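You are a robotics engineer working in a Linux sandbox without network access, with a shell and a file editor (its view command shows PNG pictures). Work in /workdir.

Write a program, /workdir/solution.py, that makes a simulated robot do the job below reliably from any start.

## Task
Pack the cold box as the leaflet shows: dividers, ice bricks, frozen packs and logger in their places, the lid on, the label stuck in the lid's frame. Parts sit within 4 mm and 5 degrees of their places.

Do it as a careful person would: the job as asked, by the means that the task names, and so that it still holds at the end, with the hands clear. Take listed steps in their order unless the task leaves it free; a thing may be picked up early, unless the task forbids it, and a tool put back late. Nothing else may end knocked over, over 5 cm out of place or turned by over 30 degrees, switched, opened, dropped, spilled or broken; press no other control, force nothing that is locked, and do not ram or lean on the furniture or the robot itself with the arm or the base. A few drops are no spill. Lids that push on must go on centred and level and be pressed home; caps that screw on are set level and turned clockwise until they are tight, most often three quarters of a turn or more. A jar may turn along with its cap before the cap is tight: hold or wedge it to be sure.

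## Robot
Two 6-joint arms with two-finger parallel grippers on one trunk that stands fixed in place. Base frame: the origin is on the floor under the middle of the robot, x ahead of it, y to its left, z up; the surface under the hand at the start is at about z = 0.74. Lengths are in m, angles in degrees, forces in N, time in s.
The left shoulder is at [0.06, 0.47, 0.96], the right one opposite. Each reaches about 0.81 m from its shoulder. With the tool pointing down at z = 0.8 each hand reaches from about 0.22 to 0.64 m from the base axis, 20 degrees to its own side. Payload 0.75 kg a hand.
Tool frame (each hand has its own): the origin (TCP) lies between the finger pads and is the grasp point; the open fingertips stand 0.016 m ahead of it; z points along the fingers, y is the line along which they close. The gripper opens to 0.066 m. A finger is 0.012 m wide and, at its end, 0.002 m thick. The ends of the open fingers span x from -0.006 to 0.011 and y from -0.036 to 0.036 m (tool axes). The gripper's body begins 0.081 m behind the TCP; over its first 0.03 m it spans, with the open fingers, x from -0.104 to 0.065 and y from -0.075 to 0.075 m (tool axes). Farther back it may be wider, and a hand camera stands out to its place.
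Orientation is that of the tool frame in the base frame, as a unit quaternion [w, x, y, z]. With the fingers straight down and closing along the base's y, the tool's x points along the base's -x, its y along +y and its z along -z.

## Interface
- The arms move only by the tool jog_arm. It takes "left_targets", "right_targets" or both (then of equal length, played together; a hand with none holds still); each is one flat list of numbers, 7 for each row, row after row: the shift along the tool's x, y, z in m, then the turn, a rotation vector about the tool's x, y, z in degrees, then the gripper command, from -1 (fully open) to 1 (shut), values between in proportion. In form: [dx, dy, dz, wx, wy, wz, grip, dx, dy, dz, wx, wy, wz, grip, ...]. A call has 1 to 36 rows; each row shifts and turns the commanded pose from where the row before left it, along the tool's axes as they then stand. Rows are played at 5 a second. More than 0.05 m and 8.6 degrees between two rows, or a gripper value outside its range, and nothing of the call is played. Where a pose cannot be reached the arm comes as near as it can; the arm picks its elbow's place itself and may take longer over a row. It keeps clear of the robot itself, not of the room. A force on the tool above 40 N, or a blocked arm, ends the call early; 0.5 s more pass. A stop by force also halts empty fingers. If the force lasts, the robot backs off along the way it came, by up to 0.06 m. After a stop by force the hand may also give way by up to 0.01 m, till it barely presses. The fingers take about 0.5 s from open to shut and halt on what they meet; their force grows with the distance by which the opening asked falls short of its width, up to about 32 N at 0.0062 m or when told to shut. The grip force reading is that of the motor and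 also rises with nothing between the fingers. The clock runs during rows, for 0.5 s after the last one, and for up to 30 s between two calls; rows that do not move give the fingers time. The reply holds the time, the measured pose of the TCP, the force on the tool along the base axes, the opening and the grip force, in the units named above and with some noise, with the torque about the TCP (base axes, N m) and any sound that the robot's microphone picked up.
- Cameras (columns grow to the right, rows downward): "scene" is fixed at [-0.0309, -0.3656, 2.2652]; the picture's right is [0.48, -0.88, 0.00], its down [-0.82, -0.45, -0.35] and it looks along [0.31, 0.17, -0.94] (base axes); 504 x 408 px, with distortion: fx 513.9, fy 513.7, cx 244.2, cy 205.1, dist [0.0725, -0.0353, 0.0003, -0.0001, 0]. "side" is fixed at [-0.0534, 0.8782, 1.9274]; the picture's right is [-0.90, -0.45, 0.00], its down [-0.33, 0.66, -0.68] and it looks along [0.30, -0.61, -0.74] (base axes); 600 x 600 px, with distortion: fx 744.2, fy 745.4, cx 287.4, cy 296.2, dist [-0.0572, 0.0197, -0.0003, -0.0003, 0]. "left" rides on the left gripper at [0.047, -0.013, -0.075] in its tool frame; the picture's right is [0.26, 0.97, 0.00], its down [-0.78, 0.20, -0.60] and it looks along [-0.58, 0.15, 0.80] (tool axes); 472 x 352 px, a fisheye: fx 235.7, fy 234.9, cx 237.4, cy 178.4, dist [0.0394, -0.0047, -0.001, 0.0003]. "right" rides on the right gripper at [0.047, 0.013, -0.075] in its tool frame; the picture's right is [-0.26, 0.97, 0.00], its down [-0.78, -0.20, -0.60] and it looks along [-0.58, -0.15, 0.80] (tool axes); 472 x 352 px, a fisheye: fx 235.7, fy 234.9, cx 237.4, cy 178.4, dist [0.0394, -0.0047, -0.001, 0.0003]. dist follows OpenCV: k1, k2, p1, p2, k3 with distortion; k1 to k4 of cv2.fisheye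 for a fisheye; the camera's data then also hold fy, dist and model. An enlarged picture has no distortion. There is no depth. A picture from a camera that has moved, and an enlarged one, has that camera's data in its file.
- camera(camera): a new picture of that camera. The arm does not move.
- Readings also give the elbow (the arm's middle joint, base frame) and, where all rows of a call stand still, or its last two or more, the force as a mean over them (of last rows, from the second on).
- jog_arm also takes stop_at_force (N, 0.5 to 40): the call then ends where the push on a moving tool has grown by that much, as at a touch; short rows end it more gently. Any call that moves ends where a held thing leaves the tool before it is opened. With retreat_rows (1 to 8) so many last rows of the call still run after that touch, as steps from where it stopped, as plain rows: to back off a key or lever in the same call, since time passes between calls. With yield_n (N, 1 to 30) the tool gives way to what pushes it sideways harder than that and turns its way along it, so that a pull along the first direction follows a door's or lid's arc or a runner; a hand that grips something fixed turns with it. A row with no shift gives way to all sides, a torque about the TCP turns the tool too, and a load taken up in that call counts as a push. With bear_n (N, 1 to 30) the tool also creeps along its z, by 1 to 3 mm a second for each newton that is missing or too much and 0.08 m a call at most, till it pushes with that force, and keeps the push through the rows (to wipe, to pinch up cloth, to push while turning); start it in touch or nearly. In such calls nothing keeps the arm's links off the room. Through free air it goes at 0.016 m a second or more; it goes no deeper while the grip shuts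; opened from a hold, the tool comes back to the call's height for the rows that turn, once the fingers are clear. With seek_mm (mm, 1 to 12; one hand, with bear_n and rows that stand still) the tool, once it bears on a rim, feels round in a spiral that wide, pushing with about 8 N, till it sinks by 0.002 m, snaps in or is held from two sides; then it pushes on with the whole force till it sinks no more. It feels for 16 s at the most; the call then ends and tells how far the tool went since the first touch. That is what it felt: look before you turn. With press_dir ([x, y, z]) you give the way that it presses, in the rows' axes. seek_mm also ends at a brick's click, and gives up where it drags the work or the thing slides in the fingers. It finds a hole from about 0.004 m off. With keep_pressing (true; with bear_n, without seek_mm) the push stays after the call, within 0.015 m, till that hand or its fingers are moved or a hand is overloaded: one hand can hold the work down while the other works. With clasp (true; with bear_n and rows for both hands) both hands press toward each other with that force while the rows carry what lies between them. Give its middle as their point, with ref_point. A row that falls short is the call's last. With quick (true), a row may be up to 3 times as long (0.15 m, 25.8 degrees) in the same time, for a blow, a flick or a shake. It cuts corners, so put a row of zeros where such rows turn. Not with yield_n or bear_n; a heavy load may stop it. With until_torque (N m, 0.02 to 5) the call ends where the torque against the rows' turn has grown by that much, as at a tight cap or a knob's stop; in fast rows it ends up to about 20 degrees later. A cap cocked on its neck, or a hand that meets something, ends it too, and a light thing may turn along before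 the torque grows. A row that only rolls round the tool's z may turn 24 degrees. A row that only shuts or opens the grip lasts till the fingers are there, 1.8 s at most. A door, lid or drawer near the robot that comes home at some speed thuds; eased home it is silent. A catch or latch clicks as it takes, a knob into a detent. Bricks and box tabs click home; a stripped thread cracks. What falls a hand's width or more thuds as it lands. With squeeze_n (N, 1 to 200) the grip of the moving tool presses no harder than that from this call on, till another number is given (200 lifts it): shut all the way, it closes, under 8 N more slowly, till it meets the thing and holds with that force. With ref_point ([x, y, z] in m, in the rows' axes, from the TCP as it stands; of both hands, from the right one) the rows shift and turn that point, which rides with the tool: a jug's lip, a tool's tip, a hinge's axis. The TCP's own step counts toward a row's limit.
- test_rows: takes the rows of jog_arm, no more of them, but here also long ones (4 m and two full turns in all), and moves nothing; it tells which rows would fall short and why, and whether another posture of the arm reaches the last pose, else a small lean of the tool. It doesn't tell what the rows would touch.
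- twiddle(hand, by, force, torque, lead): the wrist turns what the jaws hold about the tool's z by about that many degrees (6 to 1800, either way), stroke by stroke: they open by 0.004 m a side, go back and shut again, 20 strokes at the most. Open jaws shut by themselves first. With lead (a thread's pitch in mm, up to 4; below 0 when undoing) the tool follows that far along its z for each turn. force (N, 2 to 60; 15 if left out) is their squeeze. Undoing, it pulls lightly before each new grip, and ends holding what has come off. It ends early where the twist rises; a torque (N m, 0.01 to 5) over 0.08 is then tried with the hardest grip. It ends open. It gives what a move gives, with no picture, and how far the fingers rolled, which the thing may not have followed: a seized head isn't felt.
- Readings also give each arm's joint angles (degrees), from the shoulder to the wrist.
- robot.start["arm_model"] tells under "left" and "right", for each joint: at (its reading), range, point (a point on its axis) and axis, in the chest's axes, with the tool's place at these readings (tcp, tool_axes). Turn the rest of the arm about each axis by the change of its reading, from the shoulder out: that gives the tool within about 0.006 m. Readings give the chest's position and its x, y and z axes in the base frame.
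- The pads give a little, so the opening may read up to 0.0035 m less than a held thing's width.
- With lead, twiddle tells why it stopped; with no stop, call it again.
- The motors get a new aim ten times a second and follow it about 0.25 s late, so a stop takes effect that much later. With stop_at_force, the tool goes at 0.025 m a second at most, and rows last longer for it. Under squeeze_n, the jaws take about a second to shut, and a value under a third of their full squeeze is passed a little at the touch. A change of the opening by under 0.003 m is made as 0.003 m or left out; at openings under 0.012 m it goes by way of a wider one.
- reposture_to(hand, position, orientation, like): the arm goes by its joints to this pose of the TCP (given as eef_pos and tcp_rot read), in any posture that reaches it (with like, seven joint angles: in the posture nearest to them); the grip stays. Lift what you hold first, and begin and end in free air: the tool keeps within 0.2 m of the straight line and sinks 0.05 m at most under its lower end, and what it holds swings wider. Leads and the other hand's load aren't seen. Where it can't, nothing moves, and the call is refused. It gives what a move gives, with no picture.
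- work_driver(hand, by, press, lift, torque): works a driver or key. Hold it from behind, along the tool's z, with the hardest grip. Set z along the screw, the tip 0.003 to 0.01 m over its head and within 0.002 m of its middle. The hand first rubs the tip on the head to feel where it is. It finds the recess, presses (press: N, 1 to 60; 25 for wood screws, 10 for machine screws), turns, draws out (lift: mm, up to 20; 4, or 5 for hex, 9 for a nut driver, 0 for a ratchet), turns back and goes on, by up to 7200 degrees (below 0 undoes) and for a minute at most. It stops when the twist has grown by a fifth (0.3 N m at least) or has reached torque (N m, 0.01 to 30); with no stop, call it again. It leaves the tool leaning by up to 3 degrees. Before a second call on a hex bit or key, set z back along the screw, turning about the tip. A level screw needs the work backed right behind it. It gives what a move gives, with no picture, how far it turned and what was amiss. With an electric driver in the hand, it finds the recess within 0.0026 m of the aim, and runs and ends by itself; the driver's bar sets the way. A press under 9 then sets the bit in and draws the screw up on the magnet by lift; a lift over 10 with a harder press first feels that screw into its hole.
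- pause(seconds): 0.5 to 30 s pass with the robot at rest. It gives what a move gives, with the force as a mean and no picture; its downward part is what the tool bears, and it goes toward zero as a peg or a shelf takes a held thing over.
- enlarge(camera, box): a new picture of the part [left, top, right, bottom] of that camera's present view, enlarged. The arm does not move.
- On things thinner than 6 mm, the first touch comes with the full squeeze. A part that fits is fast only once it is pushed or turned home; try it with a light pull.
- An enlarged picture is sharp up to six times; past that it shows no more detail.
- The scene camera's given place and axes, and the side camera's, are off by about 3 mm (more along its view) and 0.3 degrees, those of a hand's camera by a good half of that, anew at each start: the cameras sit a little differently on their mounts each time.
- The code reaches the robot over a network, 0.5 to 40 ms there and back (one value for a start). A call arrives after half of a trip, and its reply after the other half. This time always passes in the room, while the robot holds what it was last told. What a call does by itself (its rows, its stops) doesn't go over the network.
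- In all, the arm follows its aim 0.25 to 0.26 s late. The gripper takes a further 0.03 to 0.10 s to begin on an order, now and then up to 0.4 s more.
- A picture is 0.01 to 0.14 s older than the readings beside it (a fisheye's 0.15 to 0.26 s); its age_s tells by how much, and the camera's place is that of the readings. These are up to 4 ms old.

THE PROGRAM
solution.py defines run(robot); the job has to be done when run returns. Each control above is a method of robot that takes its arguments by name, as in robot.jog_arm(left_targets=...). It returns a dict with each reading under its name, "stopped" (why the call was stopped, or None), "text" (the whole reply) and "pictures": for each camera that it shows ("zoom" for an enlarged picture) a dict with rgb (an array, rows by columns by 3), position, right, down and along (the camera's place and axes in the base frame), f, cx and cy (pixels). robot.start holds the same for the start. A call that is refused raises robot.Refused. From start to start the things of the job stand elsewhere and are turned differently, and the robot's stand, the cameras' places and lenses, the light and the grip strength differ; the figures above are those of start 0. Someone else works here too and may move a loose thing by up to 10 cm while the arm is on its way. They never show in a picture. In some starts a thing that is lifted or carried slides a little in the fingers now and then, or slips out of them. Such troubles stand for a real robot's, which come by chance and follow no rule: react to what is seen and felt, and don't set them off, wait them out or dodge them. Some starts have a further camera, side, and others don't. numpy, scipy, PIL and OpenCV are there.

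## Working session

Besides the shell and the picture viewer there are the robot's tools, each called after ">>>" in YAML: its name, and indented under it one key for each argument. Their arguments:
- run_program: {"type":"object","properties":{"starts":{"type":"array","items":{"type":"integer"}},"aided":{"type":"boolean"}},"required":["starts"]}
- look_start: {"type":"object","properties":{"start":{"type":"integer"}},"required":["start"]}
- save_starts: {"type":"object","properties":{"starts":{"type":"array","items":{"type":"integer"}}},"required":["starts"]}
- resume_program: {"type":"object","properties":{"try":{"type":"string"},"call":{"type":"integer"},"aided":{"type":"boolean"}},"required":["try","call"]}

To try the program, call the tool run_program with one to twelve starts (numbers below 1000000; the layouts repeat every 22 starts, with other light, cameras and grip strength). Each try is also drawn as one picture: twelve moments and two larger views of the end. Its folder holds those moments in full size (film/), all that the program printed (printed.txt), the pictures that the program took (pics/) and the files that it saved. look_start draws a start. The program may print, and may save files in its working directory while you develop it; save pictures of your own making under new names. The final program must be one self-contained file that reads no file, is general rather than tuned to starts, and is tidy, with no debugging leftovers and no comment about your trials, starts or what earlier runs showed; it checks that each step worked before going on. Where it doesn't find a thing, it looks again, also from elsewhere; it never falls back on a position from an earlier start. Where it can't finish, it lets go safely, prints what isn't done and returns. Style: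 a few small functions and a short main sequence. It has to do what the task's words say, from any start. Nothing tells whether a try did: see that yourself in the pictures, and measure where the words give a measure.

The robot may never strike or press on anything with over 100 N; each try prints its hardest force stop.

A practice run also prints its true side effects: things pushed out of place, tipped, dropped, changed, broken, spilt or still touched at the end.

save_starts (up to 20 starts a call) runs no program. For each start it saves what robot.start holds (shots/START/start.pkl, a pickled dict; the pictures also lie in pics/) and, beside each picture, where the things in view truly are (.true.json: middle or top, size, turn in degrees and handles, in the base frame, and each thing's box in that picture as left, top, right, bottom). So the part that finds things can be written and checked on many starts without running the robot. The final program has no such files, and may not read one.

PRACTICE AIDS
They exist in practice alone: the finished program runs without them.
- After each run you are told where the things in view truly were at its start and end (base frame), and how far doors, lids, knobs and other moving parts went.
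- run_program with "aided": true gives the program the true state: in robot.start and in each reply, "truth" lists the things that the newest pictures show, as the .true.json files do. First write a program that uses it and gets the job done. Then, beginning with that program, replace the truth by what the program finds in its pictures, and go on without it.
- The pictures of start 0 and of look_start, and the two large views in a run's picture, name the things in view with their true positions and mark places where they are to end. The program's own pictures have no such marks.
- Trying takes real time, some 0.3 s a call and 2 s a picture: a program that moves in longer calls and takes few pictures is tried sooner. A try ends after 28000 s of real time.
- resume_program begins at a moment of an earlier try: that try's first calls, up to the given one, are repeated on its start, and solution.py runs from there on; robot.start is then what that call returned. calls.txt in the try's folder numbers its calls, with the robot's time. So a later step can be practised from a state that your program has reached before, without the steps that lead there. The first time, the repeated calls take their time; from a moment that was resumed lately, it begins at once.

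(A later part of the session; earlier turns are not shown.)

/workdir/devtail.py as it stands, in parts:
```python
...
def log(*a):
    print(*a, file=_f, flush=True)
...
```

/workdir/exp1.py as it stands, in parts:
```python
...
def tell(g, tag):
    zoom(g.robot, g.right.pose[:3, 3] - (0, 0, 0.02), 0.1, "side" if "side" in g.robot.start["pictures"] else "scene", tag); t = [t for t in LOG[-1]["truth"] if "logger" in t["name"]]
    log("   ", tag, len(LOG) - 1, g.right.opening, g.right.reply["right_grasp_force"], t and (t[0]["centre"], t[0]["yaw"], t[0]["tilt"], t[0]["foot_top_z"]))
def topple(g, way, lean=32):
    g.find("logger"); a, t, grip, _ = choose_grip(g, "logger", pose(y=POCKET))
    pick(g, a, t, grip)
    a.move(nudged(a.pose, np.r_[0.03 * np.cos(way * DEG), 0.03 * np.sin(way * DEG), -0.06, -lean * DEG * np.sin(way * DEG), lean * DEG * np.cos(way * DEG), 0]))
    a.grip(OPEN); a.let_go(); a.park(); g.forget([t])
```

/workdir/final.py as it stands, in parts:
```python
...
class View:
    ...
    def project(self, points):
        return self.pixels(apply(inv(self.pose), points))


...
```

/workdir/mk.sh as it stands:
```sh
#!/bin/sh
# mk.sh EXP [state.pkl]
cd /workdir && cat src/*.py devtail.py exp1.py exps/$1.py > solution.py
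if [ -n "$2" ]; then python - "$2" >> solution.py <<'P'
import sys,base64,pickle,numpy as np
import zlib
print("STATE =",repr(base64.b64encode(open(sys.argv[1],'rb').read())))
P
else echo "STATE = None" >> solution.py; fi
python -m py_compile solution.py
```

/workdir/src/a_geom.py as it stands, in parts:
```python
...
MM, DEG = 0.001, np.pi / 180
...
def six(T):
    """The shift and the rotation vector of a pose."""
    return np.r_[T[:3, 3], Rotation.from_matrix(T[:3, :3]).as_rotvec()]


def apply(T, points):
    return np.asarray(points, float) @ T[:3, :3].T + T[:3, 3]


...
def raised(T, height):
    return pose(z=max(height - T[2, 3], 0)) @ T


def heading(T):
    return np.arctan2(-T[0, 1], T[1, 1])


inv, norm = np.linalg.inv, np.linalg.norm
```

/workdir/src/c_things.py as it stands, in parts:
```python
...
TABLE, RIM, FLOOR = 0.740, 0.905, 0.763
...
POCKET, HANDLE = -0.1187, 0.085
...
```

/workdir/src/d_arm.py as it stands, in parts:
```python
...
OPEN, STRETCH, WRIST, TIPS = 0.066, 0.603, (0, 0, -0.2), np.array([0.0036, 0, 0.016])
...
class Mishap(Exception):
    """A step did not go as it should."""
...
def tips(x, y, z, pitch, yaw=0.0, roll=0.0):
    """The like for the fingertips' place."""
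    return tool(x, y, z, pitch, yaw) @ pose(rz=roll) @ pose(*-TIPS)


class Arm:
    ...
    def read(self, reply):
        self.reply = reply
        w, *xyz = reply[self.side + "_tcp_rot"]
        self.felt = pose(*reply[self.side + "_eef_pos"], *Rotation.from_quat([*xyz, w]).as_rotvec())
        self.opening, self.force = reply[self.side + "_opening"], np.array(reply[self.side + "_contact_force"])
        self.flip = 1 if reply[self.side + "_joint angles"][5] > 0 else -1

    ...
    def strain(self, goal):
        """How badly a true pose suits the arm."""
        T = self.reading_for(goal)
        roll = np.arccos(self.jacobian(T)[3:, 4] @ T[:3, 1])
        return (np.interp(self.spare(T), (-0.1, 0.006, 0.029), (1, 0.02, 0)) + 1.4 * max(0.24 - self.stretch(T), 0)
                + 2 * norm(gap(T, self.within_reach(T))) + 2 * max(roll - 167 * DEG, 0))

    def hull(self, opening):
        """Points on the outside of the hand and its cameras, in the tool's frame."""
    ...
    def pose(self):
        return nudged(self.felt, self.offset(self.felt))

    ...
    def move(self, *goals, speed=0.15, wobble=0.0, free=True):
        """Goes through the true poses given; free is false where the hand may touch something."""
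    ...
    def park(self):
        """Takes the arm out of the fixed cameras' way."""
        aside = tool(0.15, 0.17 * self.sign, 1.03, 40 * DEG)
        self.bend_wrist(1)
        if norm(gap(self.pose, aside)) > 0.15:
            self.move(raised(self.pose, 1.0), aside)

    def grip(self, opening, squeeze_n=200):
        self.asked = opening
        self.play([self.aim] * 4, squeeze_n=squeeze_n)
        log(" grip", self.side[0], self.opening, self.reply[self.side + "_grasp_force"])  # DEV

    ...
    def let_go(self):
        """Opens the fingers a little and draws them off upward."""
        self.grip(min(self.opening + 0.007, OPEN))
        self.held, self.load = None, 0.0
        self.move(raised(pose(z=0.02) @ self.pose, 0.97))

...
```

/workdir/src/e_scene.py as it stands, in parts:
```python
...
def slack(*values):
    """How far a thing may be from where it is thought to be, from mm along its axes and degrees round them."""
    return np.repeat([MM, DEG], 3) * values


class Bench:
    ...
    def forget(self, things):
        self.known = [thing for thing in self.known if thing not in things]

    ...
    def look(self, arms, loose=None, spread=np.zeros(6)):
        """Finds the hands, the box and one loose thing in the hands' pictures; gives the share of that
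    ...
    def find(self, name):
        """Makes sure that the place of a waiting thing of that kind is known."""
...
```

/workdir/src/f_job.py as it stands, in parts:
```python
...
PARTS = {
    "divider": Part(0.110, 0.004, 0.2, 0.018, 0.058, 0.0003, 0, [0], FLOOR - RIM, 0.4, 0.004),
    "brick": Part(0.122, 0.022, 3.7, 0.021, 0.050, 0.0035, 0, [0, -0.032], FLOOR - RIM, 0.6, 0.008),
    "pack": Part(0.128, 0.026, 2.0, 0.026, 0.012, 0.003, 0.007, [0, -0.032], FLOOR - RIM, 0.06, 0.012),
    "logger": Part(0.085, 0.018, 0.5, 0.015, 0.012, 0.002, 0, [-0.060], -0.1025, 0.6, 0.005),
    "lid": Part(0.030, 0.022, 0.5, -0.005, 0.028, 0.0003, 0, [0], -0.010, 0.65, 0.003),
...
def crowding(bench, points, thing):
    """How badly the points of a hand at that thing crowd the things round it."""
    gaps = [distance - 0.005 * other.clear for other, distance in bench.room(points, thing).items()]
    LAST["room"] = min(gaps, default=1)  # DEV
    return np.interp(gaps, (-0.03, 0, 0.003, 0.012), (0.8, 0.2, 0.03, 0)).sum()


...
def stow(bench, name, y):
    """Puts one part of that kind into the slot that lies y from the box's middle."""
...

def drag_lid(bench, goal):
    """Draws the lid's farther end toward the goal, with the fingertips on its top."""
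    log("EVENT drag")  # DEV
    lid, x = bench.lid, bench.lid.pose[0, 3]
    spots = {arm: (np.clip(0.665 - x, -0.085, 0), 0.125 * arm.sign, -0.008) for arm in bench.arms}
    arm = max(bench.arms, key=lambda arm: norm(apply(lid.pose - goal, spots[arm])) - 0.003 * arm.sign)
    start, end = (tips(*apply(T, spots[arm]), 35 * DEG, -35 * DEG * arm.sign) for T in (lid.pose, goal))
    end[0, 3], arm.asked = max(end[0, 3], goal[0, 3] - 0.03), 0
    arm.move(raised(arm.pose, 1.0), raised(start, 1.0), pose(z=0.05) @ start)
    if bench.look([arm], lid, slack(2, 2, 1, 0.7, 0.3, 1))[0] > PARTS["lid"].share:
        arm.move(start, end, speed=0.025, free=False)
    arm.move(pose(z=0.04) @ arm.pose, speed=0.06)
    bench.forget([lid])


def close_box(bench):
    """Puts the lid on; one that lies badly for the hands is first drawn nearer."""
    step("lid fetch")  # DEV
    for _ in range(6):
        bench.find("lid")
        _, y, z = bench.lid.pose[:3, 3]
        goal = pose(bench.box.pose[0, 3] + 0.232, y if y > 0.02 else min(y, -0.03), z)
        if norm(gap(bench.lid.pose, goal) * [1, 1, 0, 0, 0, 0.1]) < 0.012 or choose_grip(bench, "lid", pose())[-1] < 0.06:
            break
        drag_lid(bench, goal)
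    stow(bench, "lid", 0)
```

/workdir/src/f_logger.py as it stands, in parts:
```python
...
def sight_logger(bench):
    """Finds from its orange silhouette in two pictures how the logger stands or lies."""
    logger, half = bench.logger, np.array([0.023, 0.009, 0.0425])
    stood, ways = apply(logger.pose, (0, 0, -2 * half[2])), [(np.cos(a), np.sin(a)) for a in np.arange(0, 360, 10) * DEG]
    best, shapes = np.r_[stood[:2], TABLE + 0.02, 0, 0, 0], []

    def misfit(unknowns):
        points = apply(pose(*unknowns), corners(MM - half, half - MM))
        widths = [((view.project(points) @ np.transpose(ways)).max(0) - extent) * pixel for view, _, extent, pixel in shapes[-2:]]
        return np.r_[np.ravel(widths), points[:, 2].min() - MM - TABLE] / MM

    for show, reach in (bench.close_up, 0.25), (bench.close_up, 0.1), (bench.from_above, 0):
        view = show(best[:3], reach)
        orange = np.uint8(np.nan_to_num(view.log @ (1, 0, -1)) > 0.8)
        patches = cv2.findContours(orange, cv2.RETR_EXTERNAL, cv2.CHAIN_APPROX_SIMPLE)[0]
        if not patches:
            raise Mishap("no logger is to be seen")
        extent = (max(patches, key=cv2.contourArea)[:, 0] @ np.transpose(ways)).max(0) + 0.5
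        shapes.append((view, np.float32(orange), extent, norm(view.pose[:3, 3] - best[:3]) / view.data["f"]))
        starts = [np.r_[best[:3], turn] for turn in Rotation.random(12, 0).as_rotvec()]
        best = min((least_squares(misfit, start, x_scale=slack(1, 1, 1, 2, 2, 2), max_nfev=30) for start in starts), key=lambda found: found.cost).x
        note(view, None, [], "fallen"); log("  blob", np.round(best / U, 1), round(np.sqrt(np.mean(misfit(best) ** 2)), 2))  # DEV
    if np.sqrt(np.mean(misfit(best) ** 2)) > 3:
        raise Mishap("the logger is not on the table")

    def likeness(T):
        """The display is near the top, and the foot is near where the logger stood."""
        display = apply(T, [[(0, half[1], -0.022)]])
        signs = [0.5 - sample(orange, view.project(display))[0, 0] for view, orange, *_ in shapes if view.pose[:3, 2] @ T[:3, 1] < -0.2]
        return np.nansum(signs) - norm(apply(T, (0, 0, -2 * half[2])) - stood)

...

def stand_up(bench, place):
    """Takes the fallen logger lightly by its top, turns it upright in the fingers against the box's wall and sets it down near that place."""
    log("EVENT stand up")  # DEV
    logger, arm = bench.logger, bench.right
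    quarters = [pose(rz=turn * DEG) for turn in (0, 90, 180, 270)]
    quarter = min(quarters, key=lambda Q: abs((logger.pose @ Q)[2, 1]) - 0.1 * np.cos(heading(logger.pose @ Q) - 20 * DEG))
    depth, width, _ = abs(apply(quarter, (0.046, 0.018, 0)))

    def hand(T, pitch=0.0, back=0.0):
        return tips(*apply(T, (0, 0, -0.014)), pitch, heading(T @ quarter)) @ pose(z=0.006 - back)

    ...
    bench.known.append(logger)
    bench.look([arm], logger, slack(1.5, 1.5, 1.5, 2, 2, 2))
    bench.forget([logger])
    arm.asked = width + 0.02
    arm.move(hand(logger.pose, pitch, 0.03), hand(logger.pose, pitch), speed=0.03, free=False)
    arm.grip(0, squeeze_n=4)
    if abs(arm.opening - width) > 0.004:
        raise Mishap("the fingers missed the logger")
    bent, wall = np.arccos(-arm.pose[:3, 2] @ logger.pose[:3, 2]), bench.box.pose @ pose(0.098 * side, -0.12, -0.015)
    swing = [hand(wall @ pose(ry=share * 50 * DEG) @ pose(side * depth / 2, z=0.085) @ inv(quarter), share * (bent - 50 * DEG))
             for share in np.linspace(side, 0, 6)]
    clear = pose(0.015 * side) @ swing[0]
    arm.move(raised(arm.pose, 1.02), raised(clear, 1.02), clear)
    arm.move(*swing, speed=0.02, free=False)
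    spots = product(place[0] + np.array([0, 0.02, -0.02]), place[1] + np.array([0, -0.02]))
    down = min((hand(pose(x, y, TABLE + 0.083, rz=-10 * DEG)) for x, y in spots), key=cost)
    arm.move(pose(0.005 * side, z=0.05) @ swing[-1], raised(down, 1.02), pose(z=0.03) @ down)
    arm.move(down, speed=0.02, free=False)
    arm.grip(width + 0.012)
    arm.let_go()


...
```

>>> resume_program:
  try: "036_start60"
  call: 358
  aided: true

```text
start 60: the program ran to its end; ended at 946 s after 78 calls; force stops 2, the hardest at 40 N; side effects: none; picture: runs/046_start60/film.png
truly, at the start (base frame, m): card divider middle [0.356, -0.229, 0.799], turned -80.0 degrees; card divider middle [0.363, -0.269, 0.799], turned -80.0 degrees; card divider middle [0.37, -0.308, 0.799], turned -80.0 degrees; card divider middle [0.378, -0.348, 0.799], turned -80.0 degrees; card divider middle [0.385, -0.387, 0.799], turned -80.0 degrees; card divider middle [0.392, -0.426, 0.799], turned -80.0 degrees; ice brick middle [0.643, 0.317, 0.805], turned -104.0 degrees; ice brick middle [0.629, 0.261, 0.805], turned -104.0 degrees; ice brick middle [0.615, 0.204, 0.805], turned -104.0 degrees; frozen portion pack middle [0.368, 0.442, 0.808], turned -88.0 degrees; frozen portion pack middle [0.366, 0.378, 0.808], turned -88.0 degrees; frozen portion pack middle [0.364, 0.314, 0.808], turned -88.0 degrees; frozen portion pack middle [0.362, 0.25, 0.808], turned -88.0 degrees; temperature logger middle [0.588, -0.211, 0.782], turned -96.0 degrees; cold box lid middle [0.646, -0.012, 0.765], turned -90.0 degrees; shipping label middle [0.548, -0.395, 0.815], turned -87.0 degrees
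truly, at the end (base frame, m): card divider middle [0.413, 0.095, 0.818], turned -90.0 degrees; card divider middle [0.411, 0.057, 0.818], turned -90.0 degrees; card divider middle [0.41, 0.018, 0.818], turned -90.0 degrees; card divider middle [0.411, -0.012, 0.818], turned -90.0 degrees; card divider middle [0.41, -0.089, 0.818], turned -90.0 degrees; card divider middle [0.413, -0.049, 0.818], turned -90.0 degrees; ice brick middle [0.415, 0.003, 0.824], turned -90.0 degrees; ice brick middle [0.414, 0.11, 0.824], turned -90.0 degrees; ice brick middle [0.413, -0.102, 0.824], turned -90.0 degrees; frozen portion pack middle [0.411, -0.066, 0.827], turned -88.0 degrees; frozen portion pack middle [0.41, 0.078, 0.827], turned -88.0 degrees; frozen portion pack middle [0.411, 0.04, 0.827], turned -88.0 degrees; frozen portion pack middle [0.412, -0.03, 0.827], turned -88.0 degrees; temperature logger middle [0.536, 0.004, 0.764], turned 180.0 degrees; cold box lid middle [0.652, -0.01, 0.765], turned -90.0 degrees; shipping label middle [0.548, -0.395, 0.815], turned -87.0 degrees
Trouble: the right arm was stopped
Trouble: no logger is to be seen
Trouble: the right arm was stopped
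```

```bash
cd /workdir && cut -c1-150 runs/046_start60/log.txt | grep -v -E "  pic|  T |loc " | tail -n +14 | head -60
```

```text
 grip r 0.0656 0.2
 mv r 794.9 [ 0.553 -0.214  0.919] miss [-25.2  -6.2 -50.5  -3.3   6.2   0.8] F [ 2.3  1.6 -5.5] 0.0656
 mv r 799.8 [ 0.149 -0.171  1.03 ] miss [-0.6 -1.1 -0.2  0.  -1.8  0.1] F [-0.3  8.2  0.4] 0.0656
  blob [ 673.3 -230.8  788.1 -173.2  -34.2   35.2] 0.6
  blob [ 673.2 -230.9  788.2 -173.6  -33.4   36.9] 0.55
 mv r 805.0 [ 0.607 -0.255  0.973] miss [ 1.9  2.6  2.8  1.1 -0.3  0. ] F [-9.4 -3.1  0.2] 0.0656
  blob [ 678.5 -229.   774.5 -137.3  -19.   -94.6] 0.79
  TRUE [0.684, -0.225, 0.763] -73.0 90 [0.74, 0.786] est-true [-2.4 -0.1 11.5] rot [-15.2 109.8  14.4]
EVENT stand up
  plan 0 1.0 25.0 0.371
 mv r 808.2 [ 0.679 -0.229  0.827] miss [ 0.6 -0.9 -2.6  0.1  0.5 -0.1] F [-16.9  -7.7   2.6] 0.0656
  see r 0.52 [ 0.6 -1.5  0.   1.6 -0.4 -4. ] box [408.  -17.7  -0. ] li0.52/31 lo0.52/32
  TRUE [0.684, -0.225, 0.763] -73.0 90 [0.74, 0.786] est-true [-2.5 -0.5 10.6] rot [-17.9 108.8  10.2]
 mv r 811.9 [ 0.682 -0.225  0.782] miss [-21.3  -2.8   7.6   0.6  -0.5   0.5] F [0.6 0.5 3.6] 0.0377
 grip r 0.0177 3.2
 mv r 822.1 [ 0.584 -0.135  0.968] miss [ 3.9  2.3 45.8  2.  -4.5 -0.3] F [-14.5 -10.5  26.3] 0.0177
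EVENT stopped in row 12 (right hand): the force on the tool passed its limit at 40 N (the readings are from after the stop); the commanded pose is now
STOP right stopped in row 12 (right hand): the force on the tool passed its limit at 40 N (the readings are from after the stop); the commanded pose i
EVENT the right arm was stopped
 grip l 0.0377 0.0
 mv l 827.5 [0.15  0.175 1.047] miss [ 0.4  2.  -2.6  0.1 -0.6  0.3] F [ 1.  -0.1 -4.8] 0.0377
EVENT heard: thud
 grip r 0.0248 0.0
 mv r 830.0 [ 0.583 -0.138  0.987] miss [-0.4  0.6 -1.8 -0.6  0.5  0.4] F [ 4.8  5.4 -4.6] 0.0248
 mv r 834.8 [ 0.149 -0.171  1.025] miss [-1.  -0.8 -5.2 -0.5 -1.4 -0.2] F [ 1.9  0.4 -5. ] 0.0248
  blob [ 611.3 -222.1  764.5  -28.2  -89.   -32.8] 0.55
  blob [ 611.2 -222.4  764.   -28.8  -88.3  -32.2] 0.64
 mv r 839.4 [ 0.534 -0.258  0.965] miss [-2.1 -1.4 -4.9  0.3  0.7 -0.1] F [-11.6  -4.5  -1.6] 0.066
  blob [ 611.  -221.6  761.5  104.9  -37.9  105.6] 0.93
  TRUE [0.612, -0.22, 0.763] 51.0 90 [0.74, 0.786] est-true [ 2.1  2.2 -1.5] rot [105.  -37.9 105.6]
EVENT stand up
  plan 180 1.0 25.0 0.09
 mv r 845.2 [ 0.611 -0.225  0.819] miss [-1.6 -2.3 -7.5 -0.2  1.3 -0.2] F [-11.9  -7.1   3.1] 0.066
  see r 1.0 [-0.3  2.4  2.  -0.  -0.6 -2.8] box [408.  -17.7  -0. ] li0.93/28 la1.00/9 lo1.00/57
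  TRUE [0.612, -0.22, 0.763] 51.0 90 [0.74, 0.786] est-true [ 2.2 -0.8 -1.4] rot [105.5 -35.2 103.4]
 mv r 848.6 [ 0.633 -0.238  0.773] miss [ 0.1  3.9  0.7  0.5 -0.2  0. ] F [-17.1  -9.5   2.4] 0.0381
 grip r 0.0177 5.0
 mv r 858.1 [ 0.583 -0.137  0.93 ] miss [ 0.8  1.1  4.3  0.2 -0.5 -0.2] F [ 0.1 -0.1  5.2] 0.0177
 mv r 864.9 [ 0.515 -0.152  0.969] miss [-18.  -14.1  -1.9  -0.1  -0.4   0.1] F [6.8 6.2 0.2] 0.0177
 mv r 877.6 [ 0.56  -0.231  0.847] miss [-2.7  2.6 -1.5  0.   0.3  0.4] F [-9.8 -4.9  1. ] 0.0177
 mv r 880.3 [ 0.567 -0.231  0.825] miss [ 4.3  1.9  5.6  0.6 -0.9  0.2] F [6.5 2.5 6.7] 0.0177
 grip r 0.0299 0.1
 grip r 0.0367 0.0
 mv r 885.0 [ 0.556 -0.236  0.97 ] miss [-7.2 -3.5  0.3  0.3 -0.5 -0. ] F [17.   7.3  1.7] 0.0367
## logger -0.119
 mv r 895.8 [ 0.149 -0.172  1.029] miss [-1.  -1.7 -1.2 -0.2 -1.6 -0.1] F [ 1.7 -7.2 -1.8] 0.0367
survey logger [ 596.6 -242.9  825.     0.     0.   -10.4] [0.318] [21.]
EVENT not seen logger
survey logger [ 595.1 -206.8  825.     0.     0.   -10.5] [0.45] [27.]
EVENT not seen logger
 mv r 902.0 [ 0.422 -0.399  1.068] miss [-2.5 -0.1 -0.9  0.7 -0.2  0.2] F [-7.3 -0.4 -4.2] 0.066
 mv r 905.2 [ 0.484 -0.294  0.996] miss [-0.3  0.2 -1.2  0.   0.4 -0. ] F [-7.7 -2.8 -1.5] 0.066
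survey logger [ 558.3 -262.3  825.     0.     0.   -29.7] [0.] [0.]
EVENT not seen logger
EVENT no logger is to be seen
 grip l 0.0449 0.1
 mv l 907.7 [0.148 0.176 1.071] miss [-0.7  0.9 -1.4  0.1 -0.5  0.3] F [ 1.3 -0.1 -4.7] 0.0449
 grip r 0.066 0.1
 mv r 909.9 [ 0.484 -0.293  1.015] miss [-0.5  0.2 -1.7 -0.2  0.3 -0. ] F [-0.8  0.4 -5.5] 0.066
 mv r 913.8 [ 0.151 -0.172  1.028] miss [ 0.6 -2.1 -1.6 -0.2 -1.1 -0. ] F [ 1.4 -5.4 -1.4] 0.066
```

```bash
cd /workdir && python - <<'E'
def sub(f, a, b):
    t = open(f).read(); assert t.count(a) == 1, (f, a, t.count(a)); open(f, "w").write(t.replace(a, b))
L = "src/f_logger.py"
t = open(L).read()
a = t.index("    bent, wall ="); b = t.index("    spots =")
t = t[:a] + """    bent = min(np.arccos(-arm.pose[:3, 2] @ logger.pose[:3, 2]), 105 * DEG)
    wall = bench.box.pose @ pose(0.06, -0.157, -0.015, rz=-90 * side * DEG)
    swing = [hand(wall @ pose(ry=share * 50 * DEG) @ pose(side * depth / 2, z=0.085) @ inv(quarter), share * (bent - 50 * DEG))
             for share in np.linspace(side, 0, 6)]
    clear = pose(y=-0.02) @ swing[0]
    log("  strain", [round(arm.strain(T), 3) for T in swing])  # DEV
    arm.move(raised(arm.pose, 1.02), raised(clear, 1.02), clear)
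    tell(bench, "clear")  # DEV
    arm.move(*swing, speed=0.02, free=False)
    tell(bench, "swing")  # DEV
""" + t[b:]
t = t.replace("pose(0.005 * side, z=0.05) @ swing[-1]", "pose(y=-0.005, z=0.05) @ swing[-1]")
open(L, "w").write(t)
t = open("exp1.py").read()
t = t[:t.index("def topple")] + '''def topple(g, way):
    g.find("logger"); a, t = g.right, g.logger; a.asked = 0
    d = np.array([np.cos(way * DEG), np.sin(way * DEG)]); r = 0.012 + 0.023 * abs(d[0]) + 0.009 * abs(d[1])
    A, B = (tips(*(t.pose[:2, 3] + s * d), 0.815, 20 * DEG, 10 * DEG) for s in (-r, 0.025))
    a.move(raised(a.pose, 1.0), raised(A, 1.0), A); a.move(B, speed=0.03, free=False); a.move(raised(a.pose, 1.0)); a.park(); g.forget([t])
'''
open("exp1.py", "w").write(t)
E
./mk.sh fall runs/036_start70/pack0.pkl
```

```text
(no output)
```

>>> resume_program:
  try: "036_start70"
  call: 345
  aided: true

```text
start 70: the program ran to its end; ended at 882 s after 50 calls; force stops 0; side effects: none; picture: runs/047_start70/film.png
truly, at the start (base frame, m): card divider middle [0.393, -0.265, 0.799], turned -92.0 degrees; card divider middle [0.391, -0.305, 0.799], turned -92.0 degrees; card divider middle [0.389, -0.345, 0.799], turned -92.0 degrees; card divider middle [0.388, -0.385, 0.799], turned -92.0 degrees; card divider middle [0.386, -0.425, 0.799], turned -92.0 degrees; card divider middle [0.385, -0.465, 0.799], turned -92.0 degrees; ice brick middle [0.66, 0.323, 0.805], turned -91.0 degrees; ice brick middle [0.659, 0.265, 0.805], turned -91.0 degrees; ice brick middle [0.658, 0.207, 0.805], turned -91.0 degrees; frozen portion pack middle [0.438, 0.404, 0.808], turned -74.0 degrees; frozen portion pack middle [0.452, 0.342, 0.808], turned -74.0 degrees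; frozen portion pack middle [0.465, 0.279, 0.808], turned -74.0 degrees; frozen portion pack middle [0.479, 0.217, 0.808], turned -74.0 degrees; temperature logger middle [0.636, -0.233, 0.782], turned -98.0 degrees; cold box lid middle [0.64, -0.004, 0.765], turned -90.0 degrees; shipping label middle [0.59, -0.414, 0.815], turned -113.0 degrees
truly, at the end (base frame, m): card divider middle [0.411, 0.095, 0.818], turned -90.0 degrees; card divider middle [0.411, 0.057, 0.818], turned -90.0 degrees; card divider middle [0.41, 0.019, 0.818], turned -90.0 degrees; card divider middle [0.412, -0.049, 0.818], turned -90.0 degrees; card divider middle [0.411, -0.087, 0.818], turned -90.0 degrees; card divider middle [0.411, -0.011, 0.818], turned -90.0 degrees; ice brick middle [0.414, 0.005, 0.824], turned -90.0 degrees; ice brick middle [0.411, 0.112, 0.824], turned -90.0 degrees; ice brick middle [0.413, -0.1, 0.824], turned -90.0 degrees; frozen portion pack middle [0.411, -0.068, 0.827], turned -85.0 degrees; frozen portion pack middle [0.411, -0.03, 0.827], turned -85.0 degrees; frozen portion pack middle [0.409, 0.077, 0.827], turned -89.0 degrees; frozen portion pack middle [0.412, 0.039, 0.827], turned -87.0 degrees; temperature logger middle [0.623, -0.194, 0.749], turned -164.0 degrees; cold box lid middle [0.639, 0.008, 0.765], turned -90.0 degrees; shipping label middle [0.59, -0.414, 0.815], turned -113.0 degrees
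Trouble: the fingers missed the logger
Trouble: the fingers missed the logger
Trouble: the fingers missed the logger
```

```bash
cd /workdir && cut -c1-150 runs/047_start70/log.txt | grep -v -E "  pic|  T |loc " | head -60
```

```text
 mv l 761.7 [0.15  0.172 1.031] miss [-0.1  2.3  0.9 -0.3 -1.3  0.1] F [-0.9 -7.1  0.5] 0.0323
## topple 90
 mv r 768.9 [ 0.635 -0.255  0.827] miss [ 3.3 -0.8 -4.2  0.3  0.3 -0.3] F [2.5 0.4 3.5] 0.0
 mv r 771.9 [ 0.631 -0.208  0.83 ] miss [-0.7  0.  -1.4  0.4  0.6 -0.1] F [-15.3  -9.7   1.4] 0.0
 mv r 774.2 [ 0.621 -0.212  0.994] miss [-9.5 -3.9 -5.8 -0.   1.  -0.1] F [11.2  6.1 -1.5] 0.0
 mv r 779.4 [ 0.149 -0.173  1.028] miss [-1.2 -2.9 -2.2 -0.2 -1.9 -0.1] F [ 2.6 -7.2 -3. ] 0.0
  blob [ 641.6 -200.7  771.5  120.7   -4.4    6.9] 0.51
  blob [ 641.6 -200.8  771.     6.3  150.9  -87.3] 0.63
 mv r 784.8 [ 0.567 -0.231  0.968] miss [-2.2  3.1 -2.1  0.1  0.2  0.1] F [-15.2  -7.1  -4.3] 0.0658
  blob [ 646.2 -201.5  760.3  112.9    0.6    0.4] 0.99
  TRUE [0.647, -0.201, 0.764] -90.0 69 [0.74, 0.788] est-true [ 3.4 -0.2 -3.7] rot [-67.1  -0.3   0.5]
EVENT stand up
  plan 90 1.0 25.0 0.483
 mv r 791.1 [ 0.624 -0.204  0.823] miss [-22.6  -2.6 -13.1  -0.1   1.3   0.6] F [ 5.4  1.9 -0.3] 0.0658
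  see r 0.95 [-1.6 -0.5  1.8 -1.8  0.7  0.9] box [406.7 -14.5   0. ] li0.83/312 lo0.95/63
  TRUE [0.647, -0.201, 0.764] -90.0 69 [0.74, 0.788] est-true [ 1.3  0.7 -1.3] rot [-68.9   0.8   0.9]
 mv r 795.4 [ 0.622 -0.191  0.795] miss [-22.2 -16.3  11.9   0.3  -1.3  -0.9] F [18.9  6.   3. ] 0.0657
 grip r 0.0 0.0
EVENT the fingers missed the logger
 grip l 0.0393 0.1
 mv l 803.2 [0.15  0.177 1.05 ] miss [ 0.3  3.1 -1.3 -0.1 -0.7  0.6] F [ 1.8  0.9 -5.5] 0.0393
 grip r 0.006 0.0
 mv r 807.1 [ 0.597 -0.195  0.978] miss [-21.6  -8.5   7.8   0.3  -0.7  -0.2] F [19.8  6.6  2.1] 0.006
 mv r 812.9 [ 0.148 -0.171  1.029] miss [-1.7 -1.1 -1.  -0.1 -2.1 -0.1] F [ 2.  -6.8 -2.6] 0.006
  blob [ 627.1 -200.   776.9 -120.2  -17.3  -26. ] 0.49
  blob [ 627.1 -200.3  776.  -118.4  -17.   -25.5] 0.59
 mv r 818.0 [ 0.554 -0.234  0.969] miss [-2.7 -0.5 -0.7  0.2  0.4 -0.3] F [-15.1  -6.   -3.7] 0.0659
  blob [ 638.  -202.8  750.1  -12.8  132.3 -132.4] 0.86
  TRUE [0.64, -0.203, 0.749] -90.0 90 [0.74, 0.758] est-true [2.3 0.5 1.1] rot [-89.7   8.5   8.6]
EVENT stand up
  plan 90 1.0 25.0 0.442
 mv r 824.5 [ 0.624 -0.203  0.807] miss [-14.1  -2.   -8.2  -0.1   0.7   0.1] F [23.3  8.6 -3.9] 0.0659
  see r 0.85 [ 0.5  1.4 -1.3  1.5 -0.2 -3.1] box [406.5 -14.5   0. ] bo0.31/11 li0.81/297 lo0.85/52
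  TRUE [0.64, -0.203, 0.749] -90.0 90 [0.74, 0.758] est-true [ 2.5 -0.8 -1.5] rot [-88.3   6.    6.2]
 mv r 828.8 [ 0.62  -0.192  0.777] miss [-18.3 -15.8  18.7   1.1  -1.6  -0.7] F [7.3 1.3 8.2] 0.0658
 grip r 0.0321 4.8
EVENT the fingers missed the logger
 grip l 0.0463 0.0
 mv l 837.6 [0.149 0.178 1.075] miss [ 0.5  2.2  0.2  0.1 -0.3  0.4] F [ 1.7  0.2 -6.1] 0.0463
 grip r 0.0386 0.1
 mv r 841.7 [ 0.6   -0.197  0.968] miss [-18.1  -6.9  -1.7  -0.3   0.8   0. ] F [ 0.9  0.5 -5.9] 0.0389
 mv r 847.7 [ 0.15  -0.171  1.03 ] miss [-0.3 -1.2  0.5 -0.1 -2.2 -0.5] F [ 2.7 -6.7 -3.1] 0.0389
  blob [ 616.4 -196.   777.2   24.4 -175.3  -94.3] 0.41
  blob [ 616.5 -196.2  776.4   24.9 -173.6  -97.1] 0.52
 mv r 852.9 [ 0.546 -0.231  0.971] miss [-1.3 -0.8  1.1  0.2 -0.3 -0.2] F [-13.3  -5.3  -3.8] 0.0659
  blob [ 628.6 -198.9  747.1  -90.     2.8    4.4] 1.0
  TRUE [0.63, -0.198, 0.749] 91.0 90 [0.74, 0.758] est-true [ 2.9 -0.6 -1.9] rot [-90.    2.8   4.4]
EVENT stand up
  plan 90 1.0 25.0 0.441
 mv r 859.1 [ 0.626 -0.195  0.821] miss [-3.   1.4  8.6  0.3 -0.6  0.1] F [5.8 2.3 2.2] 0.0659
  see r 0.94 [-1.9 -1.8  0.1 -1.8  0.5  0.8] box [406.6 -14.5   0. ] li0.76/289 lo0.94/34
  TRUE [0.63, -0.198, 0.749] 91.0 90 [0.74, 0.758] est-true [ 0.9 -0.5  1.4] rot [-91.8   3.7   4.7]
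 mv r 863.4 [ 0.619 -0.187  0.776] miss [ -7.3 -16.1  16.2   1.2  -2.2  -1.3] F [16.3  2.8  9.5] 0.0659
 grip r 0.0405 5.7
EVENT the fingers missed the logger
 grip l 0.0533 0.0
 mv l 872.2 [0.148 0.177 1.099] miss [-0.1  1.3  0.3  0.4 -0.1  0. ] F [ 1.2  0.9 -5.6] 0.0533
 grip r 0.0475 0.1
 mv r 876.3 [ 0.599 -0.189  0.963] miss [-16.2  -5.5  -7.1   0.    0.6   0.1] F [19.2  7.4  1. ] 0.0475
 mv r 882.3 [ 0.149 -0.174  1.028] miss [-1.5 -3.8 -2.  -0.1 -1.5 -0.2] F [ 1.7 -7.8 -2.8] 0.0475
```

```bash
cd /workdir && python - <<'E'
L = "src/f_logger.py"
t = open(L).read()
t = t[:t.index("def stand_up")] + '''def stand_up(bench):
    """Takes the fallen logger lightly by its top, turns it upright in the fingers against the box's wall and sets it
    down; one that lies badly for this is only drawn nearer, top first."""
    log("EVENT stand up")  # DEV
    logger, arm, beside = bench.logger, bench.right, apply(bench.box.pose, (0.13, -0.235, TABLE - RIM))
    quarter = max((pose(rz=turn * DEG) for turn in (0, 90, 180, 270)), key=lambda Q: (logger.pose @ Q)[2, 0])
    depth, width, _ = abs(apply(quarter, (0.046, 0.018, 0)))

    def hand(T, pitch=0.0, back=0.0):
        return tips(*apply(T, (0, 0, -0.014)), pitch, heading(T @ quarter)) @ pose(z=0.006 - back)

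    def cost(T):
        return arm.strain(T) + crowding(bench, apply(T, arm.hull(width + 0.02)), logger) + (np.cos(heading(T) - 25 * DEG) < 0)

    pitch = min(np.arange(25, -6, -5) * DEG, key=lambda pitch: cost(hand(logger.pose, pitch)))
    log("  plan", round(six(quarter)[5] / DEG), round(heading(logger.pose @ quarter) / DEG), pitch / DEG, round(cost(hand(logger.pose, pitch)), 3))  # DEV
    bench.known.append(logger)
    if cost(hand(logger.pose, pitch)) > 0.05:
        return drag(bench, arm, logger, apply(logger.pose @ quarter, (depth / 2 - 0.006, 0, -0.014)), beside + (0, 0, depth - 0.006))
    arm.asked = OPEN
    arm.move(raised(hand(logger.pose, pitch, 0.06), 0.97), hand(logger.pose, pitch, 0.06))
    bench.look([arm], logger, slack(1.5, 1.5, 1.5, 2, 2, 2))
    bench.forget([logger])
    arm.asked = width + 0.02
    arm.move(hand(logger.pose, pitch, 0.03), hand(logger.pose, pitch), speed=0.03, free=False)
    arm.grip(0, squeeze_n=4)
    if abs(arm.opening - width) > 0.004:
        raise Mishap("the fingers missed the logger")
    bent, wall = np.arccos(-arm.pose[:3, 2] @ logger.pose[:3, 2]), bench.box.pose @ pose(-0.098, -0.12, -0.015)
    swing = [hand(wall @ pose(ry=share * 50 * DEG) @ pose(-depth / 2, z=0.085) @ inv(quarter), share * (bent - 50 * DEG))
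             for share in np.linspace(-1, 0, 6)]
    clear = pose(-0.015) @ swing[0]
    arm.move(raised(arm.pose, 1.02), raised(clear, 1.02), clear)
    arm.move(*swing, speed=0.02, free=False)
    down = min((hand(pose(*beside + (x, y, 0.083), rz=-10 * DEG)) for x in (0.03, 0.05) for y in (0, 0.02)), key=cost)
    arm.move(pose(-0.005, z=0.05) @ swing[-1], raised(down, 1.02), pose(z=0.03) @ down)
    arm.move(down, speed=0.02, free=False)
    arm.grip(width + 0.012)
    arm.let_go()


def stow_logger(bench):
    """Puts the logger into its pocket; one that has fallen over in an attempt at this is first stood up again."""
    for _ in range(4 if bench.tried else 0):
        bench.right.park()
        sight_logger(bench)
        if abs(bench.logger.pose[2, 2]) > 0.98:
            break
        stand_up(bench)
    stow(bench, "logger", POCKET)
'''
open(L, "w").write(t)
F = "src/f_job.py"
t = open(F).read()
a = t.index("def drag_lid"); b = t.index("def close_box")
t = t[:a] + '''def drag(bench, arm, thing, *points):
    """Draws a thing from one point to another with the fingertips on its top, provided that it is where it is thought to be."""
    log("EVENT drag")  # DEV
    start, end = (tips(*point, 35 * DEG, -35 * DEG * arm.sign) for point in points)
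    arm.asked = 0
    arm.move(raised(arm.pose, 1.0), raised(start, 1.0), pose(z=0.05) @ start)
    if bench.look([arm], thing, slack(2, 2, 1, 0.7, 0.3, 1))[0] > PARTS[thing.name].share:
        arm.move(start, end, speed=0.025, free=False)
    arm.move(pose(z=0.04) @ arm.pose, speed=0.06)
    bench.forget([thing])


def drag_lid(bench, goal):
    """Draws the lid's farther end toward the goal."""
    lid, x = bench.lid, bench.lid.pose[0, 3]
    spots = {arm: (np.clip(0.665 - x, -0.085, 0), 0.125 * arm.sign, -0.008) for arm in bench.arms}
    arm = max(bench.arms, key=lambda arm: norm(apply(lid.pose - goal, spots[arm])) - 0.003 * arm.sign)
    start, end = (apply(T, spots[arm]) for T in (lid.pose, goal))
    drag(bench, arm, lid, start, (max(end[0], goal[0, 3] - 0.025), *end[1:]))


''' + t[b:]
open(F, "w").write(t)
E
python -c "
from dev import *
print(tips(0,0,0,35*DEG,35*DEG)[:3,3])"
./mk.sh fall runs/036_start70/pack0.pkl
```

```text
[-0.005 -0.004  0.015]
```

>>> resume_program:
  try: "036_start70"
  call: 345
  aided: true

```text
start 70: the program ran to its end; ended at 945 s after 70 calls; force stops 0; side effects: none; picture: runs/048_start70/film.png
truly, at the start (base frame, m): card divider middle [0.393, -0.265, 0.799], turned -92.0 degrees; card divider middle [0.391, -0.305, 0.799], turned -92.0 degrees; card divider middle [0.389, -0.345, 0.799], turned -92.0 degrees; card divider middle [0.388, -0.385, 0.799], turned -92.0 degrees; card divider middle [0.386, -0.425, 0.799], turned -92.0 degrees; card divider middle [0.385, -0.465, 0.799], turned -92.0 degrees; ice brick middle [0.66, 0.323, 0.805], turned -91.0 degrees; ice brick middle [0.659, 0.265, 0.805], turned -91.0 degrees; ice brick middle [0.658, 0.207, 0.805], turned -91.0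 degrees; frozen portion pack middle [0.438, 0.404, 0.808], turned -74.0 degrees; frozen portion pack middle [0.452, 0.342, 0.808], turned -74.0 degrees; frozen portion pack middle [0.465, 0.279, 0.808], turned -74.0 degrees; frozen portion pack middle [0.479, 0.217, 0.808], turned -74.0 degrees; temperature logger middle [0.636, -0.233, 0.782], turned -98.0 degrees; cold box lid middle [0.64, -0.004, 0.765], turned -90.0 degrees; shipping label middle [0.59, -0.414, 0.815], turned -113.0 degrees
truly, at the end (base frame, m): card divider middle [0.411, 0.095, 0.818], turned -90.0 degrees; card divider middle [0.411, 0.056, 0.818], turned -90.0 degrees; card divider middle [0.41, 0.018, 0.818], turned -90.0 degrees; card divider middle [0.412, -0.049, 0.818], turned -90.0 degrees; card divider middle [0.411, -0.087, 0.818], turned -90.0 degrees; card divider middle [0.411, -0.011, 0.818], turned -90.0 degrees; ice brick middle [0.414, 0.004, 0.824], turned -90.0 degrees; ice brick middle [0.411, 0.112, 0.824], turned -90.0 degrees; ice brick middle [0.413, -0.1, 0.824], turned -90.0 degrees; frozen portion pack middle [0.411, -0.068, 0.827], turned -84.0 degrees; frozen portion pack middle [0.411, -0.031, 0.827], turned -84.0 degrees; frozen portion pack middle [0.409, 0.076, 0.827], turned -88.0 degrees; frozen portion pack middle [0.412, 0.039, 0.827], turned -87.0 degrees; temperature logger middle [0.411, -0.134, 0.845], turned -90.0 degrees; cold box lid middle [0.64, 0.001, 0.765], turned -90.0 degrees; shipping label middle [0.59, -0.414, 0.815], turned -113.0 degrees
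```

```bash
cd /workdir && cut -c1-130 runs/048_start70/log.txt | grep -v -E "  pic|  T |loc |blob" | head -50
```

```text
 mv l 761.5 [0.15  0.172 1.031] miss [-0.4  2.1  0.9 -0.2 -0.9  0. ] F [-0.9 -9.2  1.1] 0.0323
## topple 90
 mv r 768.7 [ 0.634 -0.254  0.827] miss [ 2.9 -0.6 -4.5  0.5  0.6 -0.1] F [2.6 0.2 2.8] 0.0
 mv r 771.7 [ 0.63  -0.208  0.83 ] miss [-1.3  0.2 -1.3  0.1  0.3 -0.4] F [-16.   -8.8   1.5] 0.0
 mv r 774.0 [ 0.622 -0.212  0.997] miss [-8.1 -4.7 -2.7 -0.2  0.4 -0.4] F [18.2  8.1  1.9] 0.0
 mv r 779.2 [ 0.148 -0.172  1.027] miss [-1.7 -2.  -2.5 -0.4 -1.6  0.1] F [ 3.  -7.7 -2.4] 0.0
 mv r 784.5 [ 0.565 -0.229  0.968] miss [-3.6  3.1 -2.   0.3  0.4  0.1] F [-16.   -7.   -2.2] 0.0658
  TRUE [0.646, -0.198, 0.764] -90.0 68 [0.74, 0.789] est-true [ 3.1 -0.2 -2.4] rot [-65.4  -0.6   0.9]
EVENT stand up
  plan -90 -89 -5.0 1.738
EVENT drag
 mv r 788.9 [ 0.638 -0.174  0.839] miss [-1.   3.8 -2.2  0.1  0.3  0.3] F [1.7 0.9 3.6] 0.0
  see r 0.98 [-0.9 -1.3 -0.2 -1.   0.   0.2] box [406.7 -14.5   0. ] li0.97/247 lo0.98/48
  TRUE [0.646, -0.198, 0.764] -90.0 68 [0.74, 0.789] est-true [ 2.2 -1.2 -0.6] rot [-66.4  -0.5   1. ]
 mv r 800.1 [ 0.53  -0.25   0.764] miss [-1.7  3.4 -3.5  0.1  1.2  0.4] F [ 8.8  4.3 -8.1] 0.0
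 mv r 801.8 [ 0.53  -0.248  0.803] miss [ 0.4  1.8 -0.9  0.3  0.   0.4] F [ 4.9  0.9 -7.6] 0.0
 mv r 807.8 [ 0.152 -0.172  1.029] miss [ 1.8 -2.3 -0.6 -0.1 -1.4 -0.1] F [ 2.  -7.9 -2.8] 0.0
 mv r 812.8 [ 0.56  -0.236  0.966] miss [-1.6  1.2 -3.8 -0.1  0.4 -0. ] F [-14.9  -5.7  -3.5] 0.0659
  TRUE [0.645, -0.207, 0.749] -91.0 90 [0.74, 0.758] est-true [2.2 0.7 2.2] rot [-89.6   9.8   9.1]
EVENT stand up
  plan -90 -90 -5.0 1.743
EVENT drag
 mv r 817.3 [ 0.638 -0.179  0.815] miss [-0.6  2.9 -4.1  0.   0.6 -0.1] F [1.3 0.8 4. ] 0.0
  see r 0.67 [-3.2 -1.8 -0.4  0.1  0.1 -1.4] box [406.7 -14.5   0. ] li0.78/124 lo0.67/39
  TRUE [0.645, -0.207, 0.749] -91.0 90 [0.74, 0.758] est-true [-0.7  0.3  4.5] rot [-89.5   8.9   7.9]
 mv r 828.0 [ 0.536 -0.248  0.776] miss [ 4.4  5.2  9.3 -0.2  0.7  0.3] F [2.2 2.  0.9] 0.0
 mv r 829.8 [ 0.534 -0.248  0.814] miss [-1.9  0.3 -2.4  0.2  0.6  0.2] F [ 3.5  1.  -6.8] 0.0
 mv r 835.7 [ 0.15  -0.173  1.029] miss [-0.3 -2.9 -0.9 -0.3 -1.5 -0.3] F [ 1.3 -7.9 -2.1] 0.0
 mv r 840.2 [ 0.461 -0.299  0.969] miss [-1.5  1.3 -0.8  0.2  0.2  0.3] F [-10.2  -3.6  -1.8] 0.0658
  TRUE [0.545, -0.274, 0.749] -161.0 90 [0.74, 0.758] est-true [2.9 0.7 2.1] rot [  20.9 -122.3  123.8]
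EVENT stand up
  plan -90 96 -5.0 0.0
 mv r 846.7 [ 0.546 -0.292  0.818] miss [ 0.2  0.7 -2.8  0.4  0.3  0.1] F [1.5 0.5 4. ] 0.0658
  see r 0.91 [ 0.3  1.3 -0.2  1.2  0.2  0.5] box [406.7 -14.5   0. ] li0.77/219 lo0.91/60
  TRUE [0.545, -0.274, 0.749] -161.0 90 [0.74, 0.758] est-true [ 2.2  0.8 -0.1] rot [  20.3 -121.3  125.5]
 mv r 850.5 [ 0.543 -0.295  0.757] miss [-2.9  2.6 -1.9 -0.1  0.7  0.3] F [-5.1 -1.3  3.7] 0.0658
 grip r 0.0456 5.4
 mv r 863.2 [ 0.244 -0.135  0.932] miss [ 0.4 -0.4 -1.5 -0.4 -0.4 -0.2] F [0.4 1.5 2.9] 0.0456
 mv r 869.2 [ 0.303 -0.133  0.969] miss [-0.7  1.2 -1.9 -0.6 -0.2  0.1] F [6.9 9.8 1.1] 0.0456
 mv r 877.9 [ 0.566 -0.25   0.845] miss [-0.2  2.7 -4.4 -0.1  0.6  0.2] F [2.4 1.1 3.4] 0.0456
 mv r 880.4 [ 0.565 -0.25   0.818] miss [-1.1  3.2 -0.7  0.2  0.5  0.1] F [9.5 5.1 5.9] 0.0458
 grip r 0.0577 0.1
 grip r 0.0647 0.0
 mv r 885.5 [ 0.564 -0.252  0.97 ] miss [-0.2 -0.2 -0.2  0.2 -0.1  0.1] F [-18.8  -8.4  -5.6] 0.0647
 mv r 892.2 [ 0.15  -0.171  1.029] miss [-0.2 -1.  -1.2 -0.2 -1.3 -0.2] F [0.3 5.2 1.1] 0.0647
 mv r 896.7 [ 0.497 -0.275  0.968] miss [-1.7  0.1 -1.9 -0.1  0.5 -0.3] F [-10.4  -4.5  -2.6] 0.0647
  TRUE [0.569, -0.245, 0.782] -100.0 180 [0.74, 0.825] est-true [ 4.2 -0.7 -2.4] rot [ 1.1 -1.2 -8.1]
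## logger -0.119
 mv r 901.2 [ 0.151 -0.172  1.027] miss [ 1.2 -2.2 -2.6 -0.3 -1.1 -0. ] F [ 2.  -7.  -2.7] 0.0647
survey logger [ 567.  -245.   825.     0.     0.   -11.6] [0.848] [56.]
```

```bash
cd /workdir && python - <<'E'
def sub(f, a, b):
    t = open(f).read(); assert t.count(a) == 1, (f, a, t.count(a)); open(f, "w").write(t.replace(a, b))
L = "src/f_logger.py"
sub(L, """    stood, ways = apply(logger.pose, (0, 0, -2 * half[2])), [(np.cos(a), np.sin(a)) for a in np.arange(0, 360, 10) * DEG]
    best, shapes = np.r_[stood[:2], TABLE + 0.02, 0, 0, 0], []
""", """    ways = np.transpose([(np.cos(a), np.sin(a)) for a in np.arange(0, 360, 10) * DEG])
    best, shapes = np.r_[logger.pose[:2, 3], TABLE + 0.02, 0, 0, 0], []
""")
sub(L, "(view.project(points) @ np.transpose(ways))", "(view.project(points) @ ways)")
sub(L, "[:, 0] @ np.transpose(ways))", "[:, 0] @ ways)")
sub(L, "The display is near the top, and the foot is near where the logger stood.", "The display is near the top, and one of the ends is near where it was thought to be.")
sub(L, "norm(apply(T, (0, 0, -2 * half[2])) - stood)", "norm(apply(T - logger.pose, [(0, 0, 0), (0, 0, -2 * half[2])]), axis=1).min()")
sub(L, """    down = min((hand(pose(*beside + (x, y, 0.083), rz=-10 * DEG)) for x in (0.03, 0.05) for y in (0, 0.02)), key=cost)
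""", """    logger.pose = min((pose(*beside + (x, y, 0.083)) for x in (0.03, 0.05) for y in (0, 0.02)), key=lambda T: cost(hand(T)))
    down = hand(logger.pose)
""")
sub("src/f_job.py", """        arm.move(start, end, speed=0.025, free=False)
    arm.move(pose(z=0.04)""", """        arm.move(start, end, speed=0.025, free=False)
        thing.pose = end @ inv(start) @ thing.pose
    arm.move(pose(z=0.04)""")
E
./mk.sh fall runs/036_start70/pack0.pkl
```

```text
(no output)
```

>>> resume_program:
  try: "036_start70"
  call: 345
  aided: true

```text
start 70: the program ran to its end; ended at 1058 s after 118 calls; force stops 0; side effects: none; picture: runs/049_start70/film.png
truly, at the start (base frame, m): card divider middle [0.393, -0.265, 0.799], turned -92.0 degrees; card divider middle [0.391, -0.305, 0.799], turned -92.0 degrees; card divider middle [0.389, -0.345, 0.799], turned -92.0 degrees; card divider middle [0.388, -0.385, 0.799], turned -92.0 degrees; card divider middle [0.386, -0.425, 0.799], turned -92.0 degrees; card divider middle [0.385, -0.465, 0.799], turned -92.0 degrees; ice brick middle [0.66, 0.323, 0.805], turned -91.0 degrees; ice brick middle [0.659, 0.265, 0.805], turned -91.0 degrees; ice brick middle [0.658, 0.207, 0.805], turned -91.0 degrees; frozen portion pack middle [0.438, 0.404, 0.808], turned -74.0 degrees; frozen portion pack middle [0.452, 0.342, 0.808], turned -74.0 degrees; frozen portion pack middle [0.465, 0.279, 0.808], turned -74.0 degrees; frozen portion pack middle [0.479, 0.217, 0.808], turned -74.0 degrees; temperature logger middle [0.636, -0.233, 0.782], turned -98.0 degrees; cold box lid middle [0.64, -0.004, 0.765], turned -90.0 degrees; shipping label middle [0.59, -0.414, 0.815], turned -113.0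 degrees
truly, at the end (base frame, m): card divider middle [0.411, 0.095, 0.818], turned -90.0 degrees; card divider middle [0.411, 0.056, 0.818], turned -90.0 degrees; card divider middle [0.411, 0.018, 0.818], turned -90.0 degrees; card divider middle [0.412, -0.049, 0.818], turned -90.0 degrees; card divider middle [0.411, -0.087, 0.818], turned -90.0 degrees; card divider middle [0.411, -0.012, 0.818], turned -90.0 degrees; ice brick middle [0.414, 0.004, 0.824], turned -90.0 degrees; ice brick middle [0.411, 0.111, 0.824], turned -90.0 degrees; ice brick middle [0.413, -0.1, 0.824], turned -90.0 degrees; frozen portion pack middle [0.411, -0.068, 0.827], turned -85.0 degrees; frozen portion pack middle [0.411, -0.031, 0.827], turned -85.0 degrees; frozen portion pack middle [0.409, 0.076, 0.827], turned -89.0 degrees; frozen portion pack middle [0.412, 0.038, 0.827], turned -87.0 degrees; temperature logger middle [0.412, -0.135, 0.845], turned -90.0 degrees; cold box lid middle [0.64, 0.002, 0.765], turned -90.0 degrees; shipping label middle [0.59, -0.414, 0.815], turned -113.0 degrees
Trouble: the logger slipped out
```

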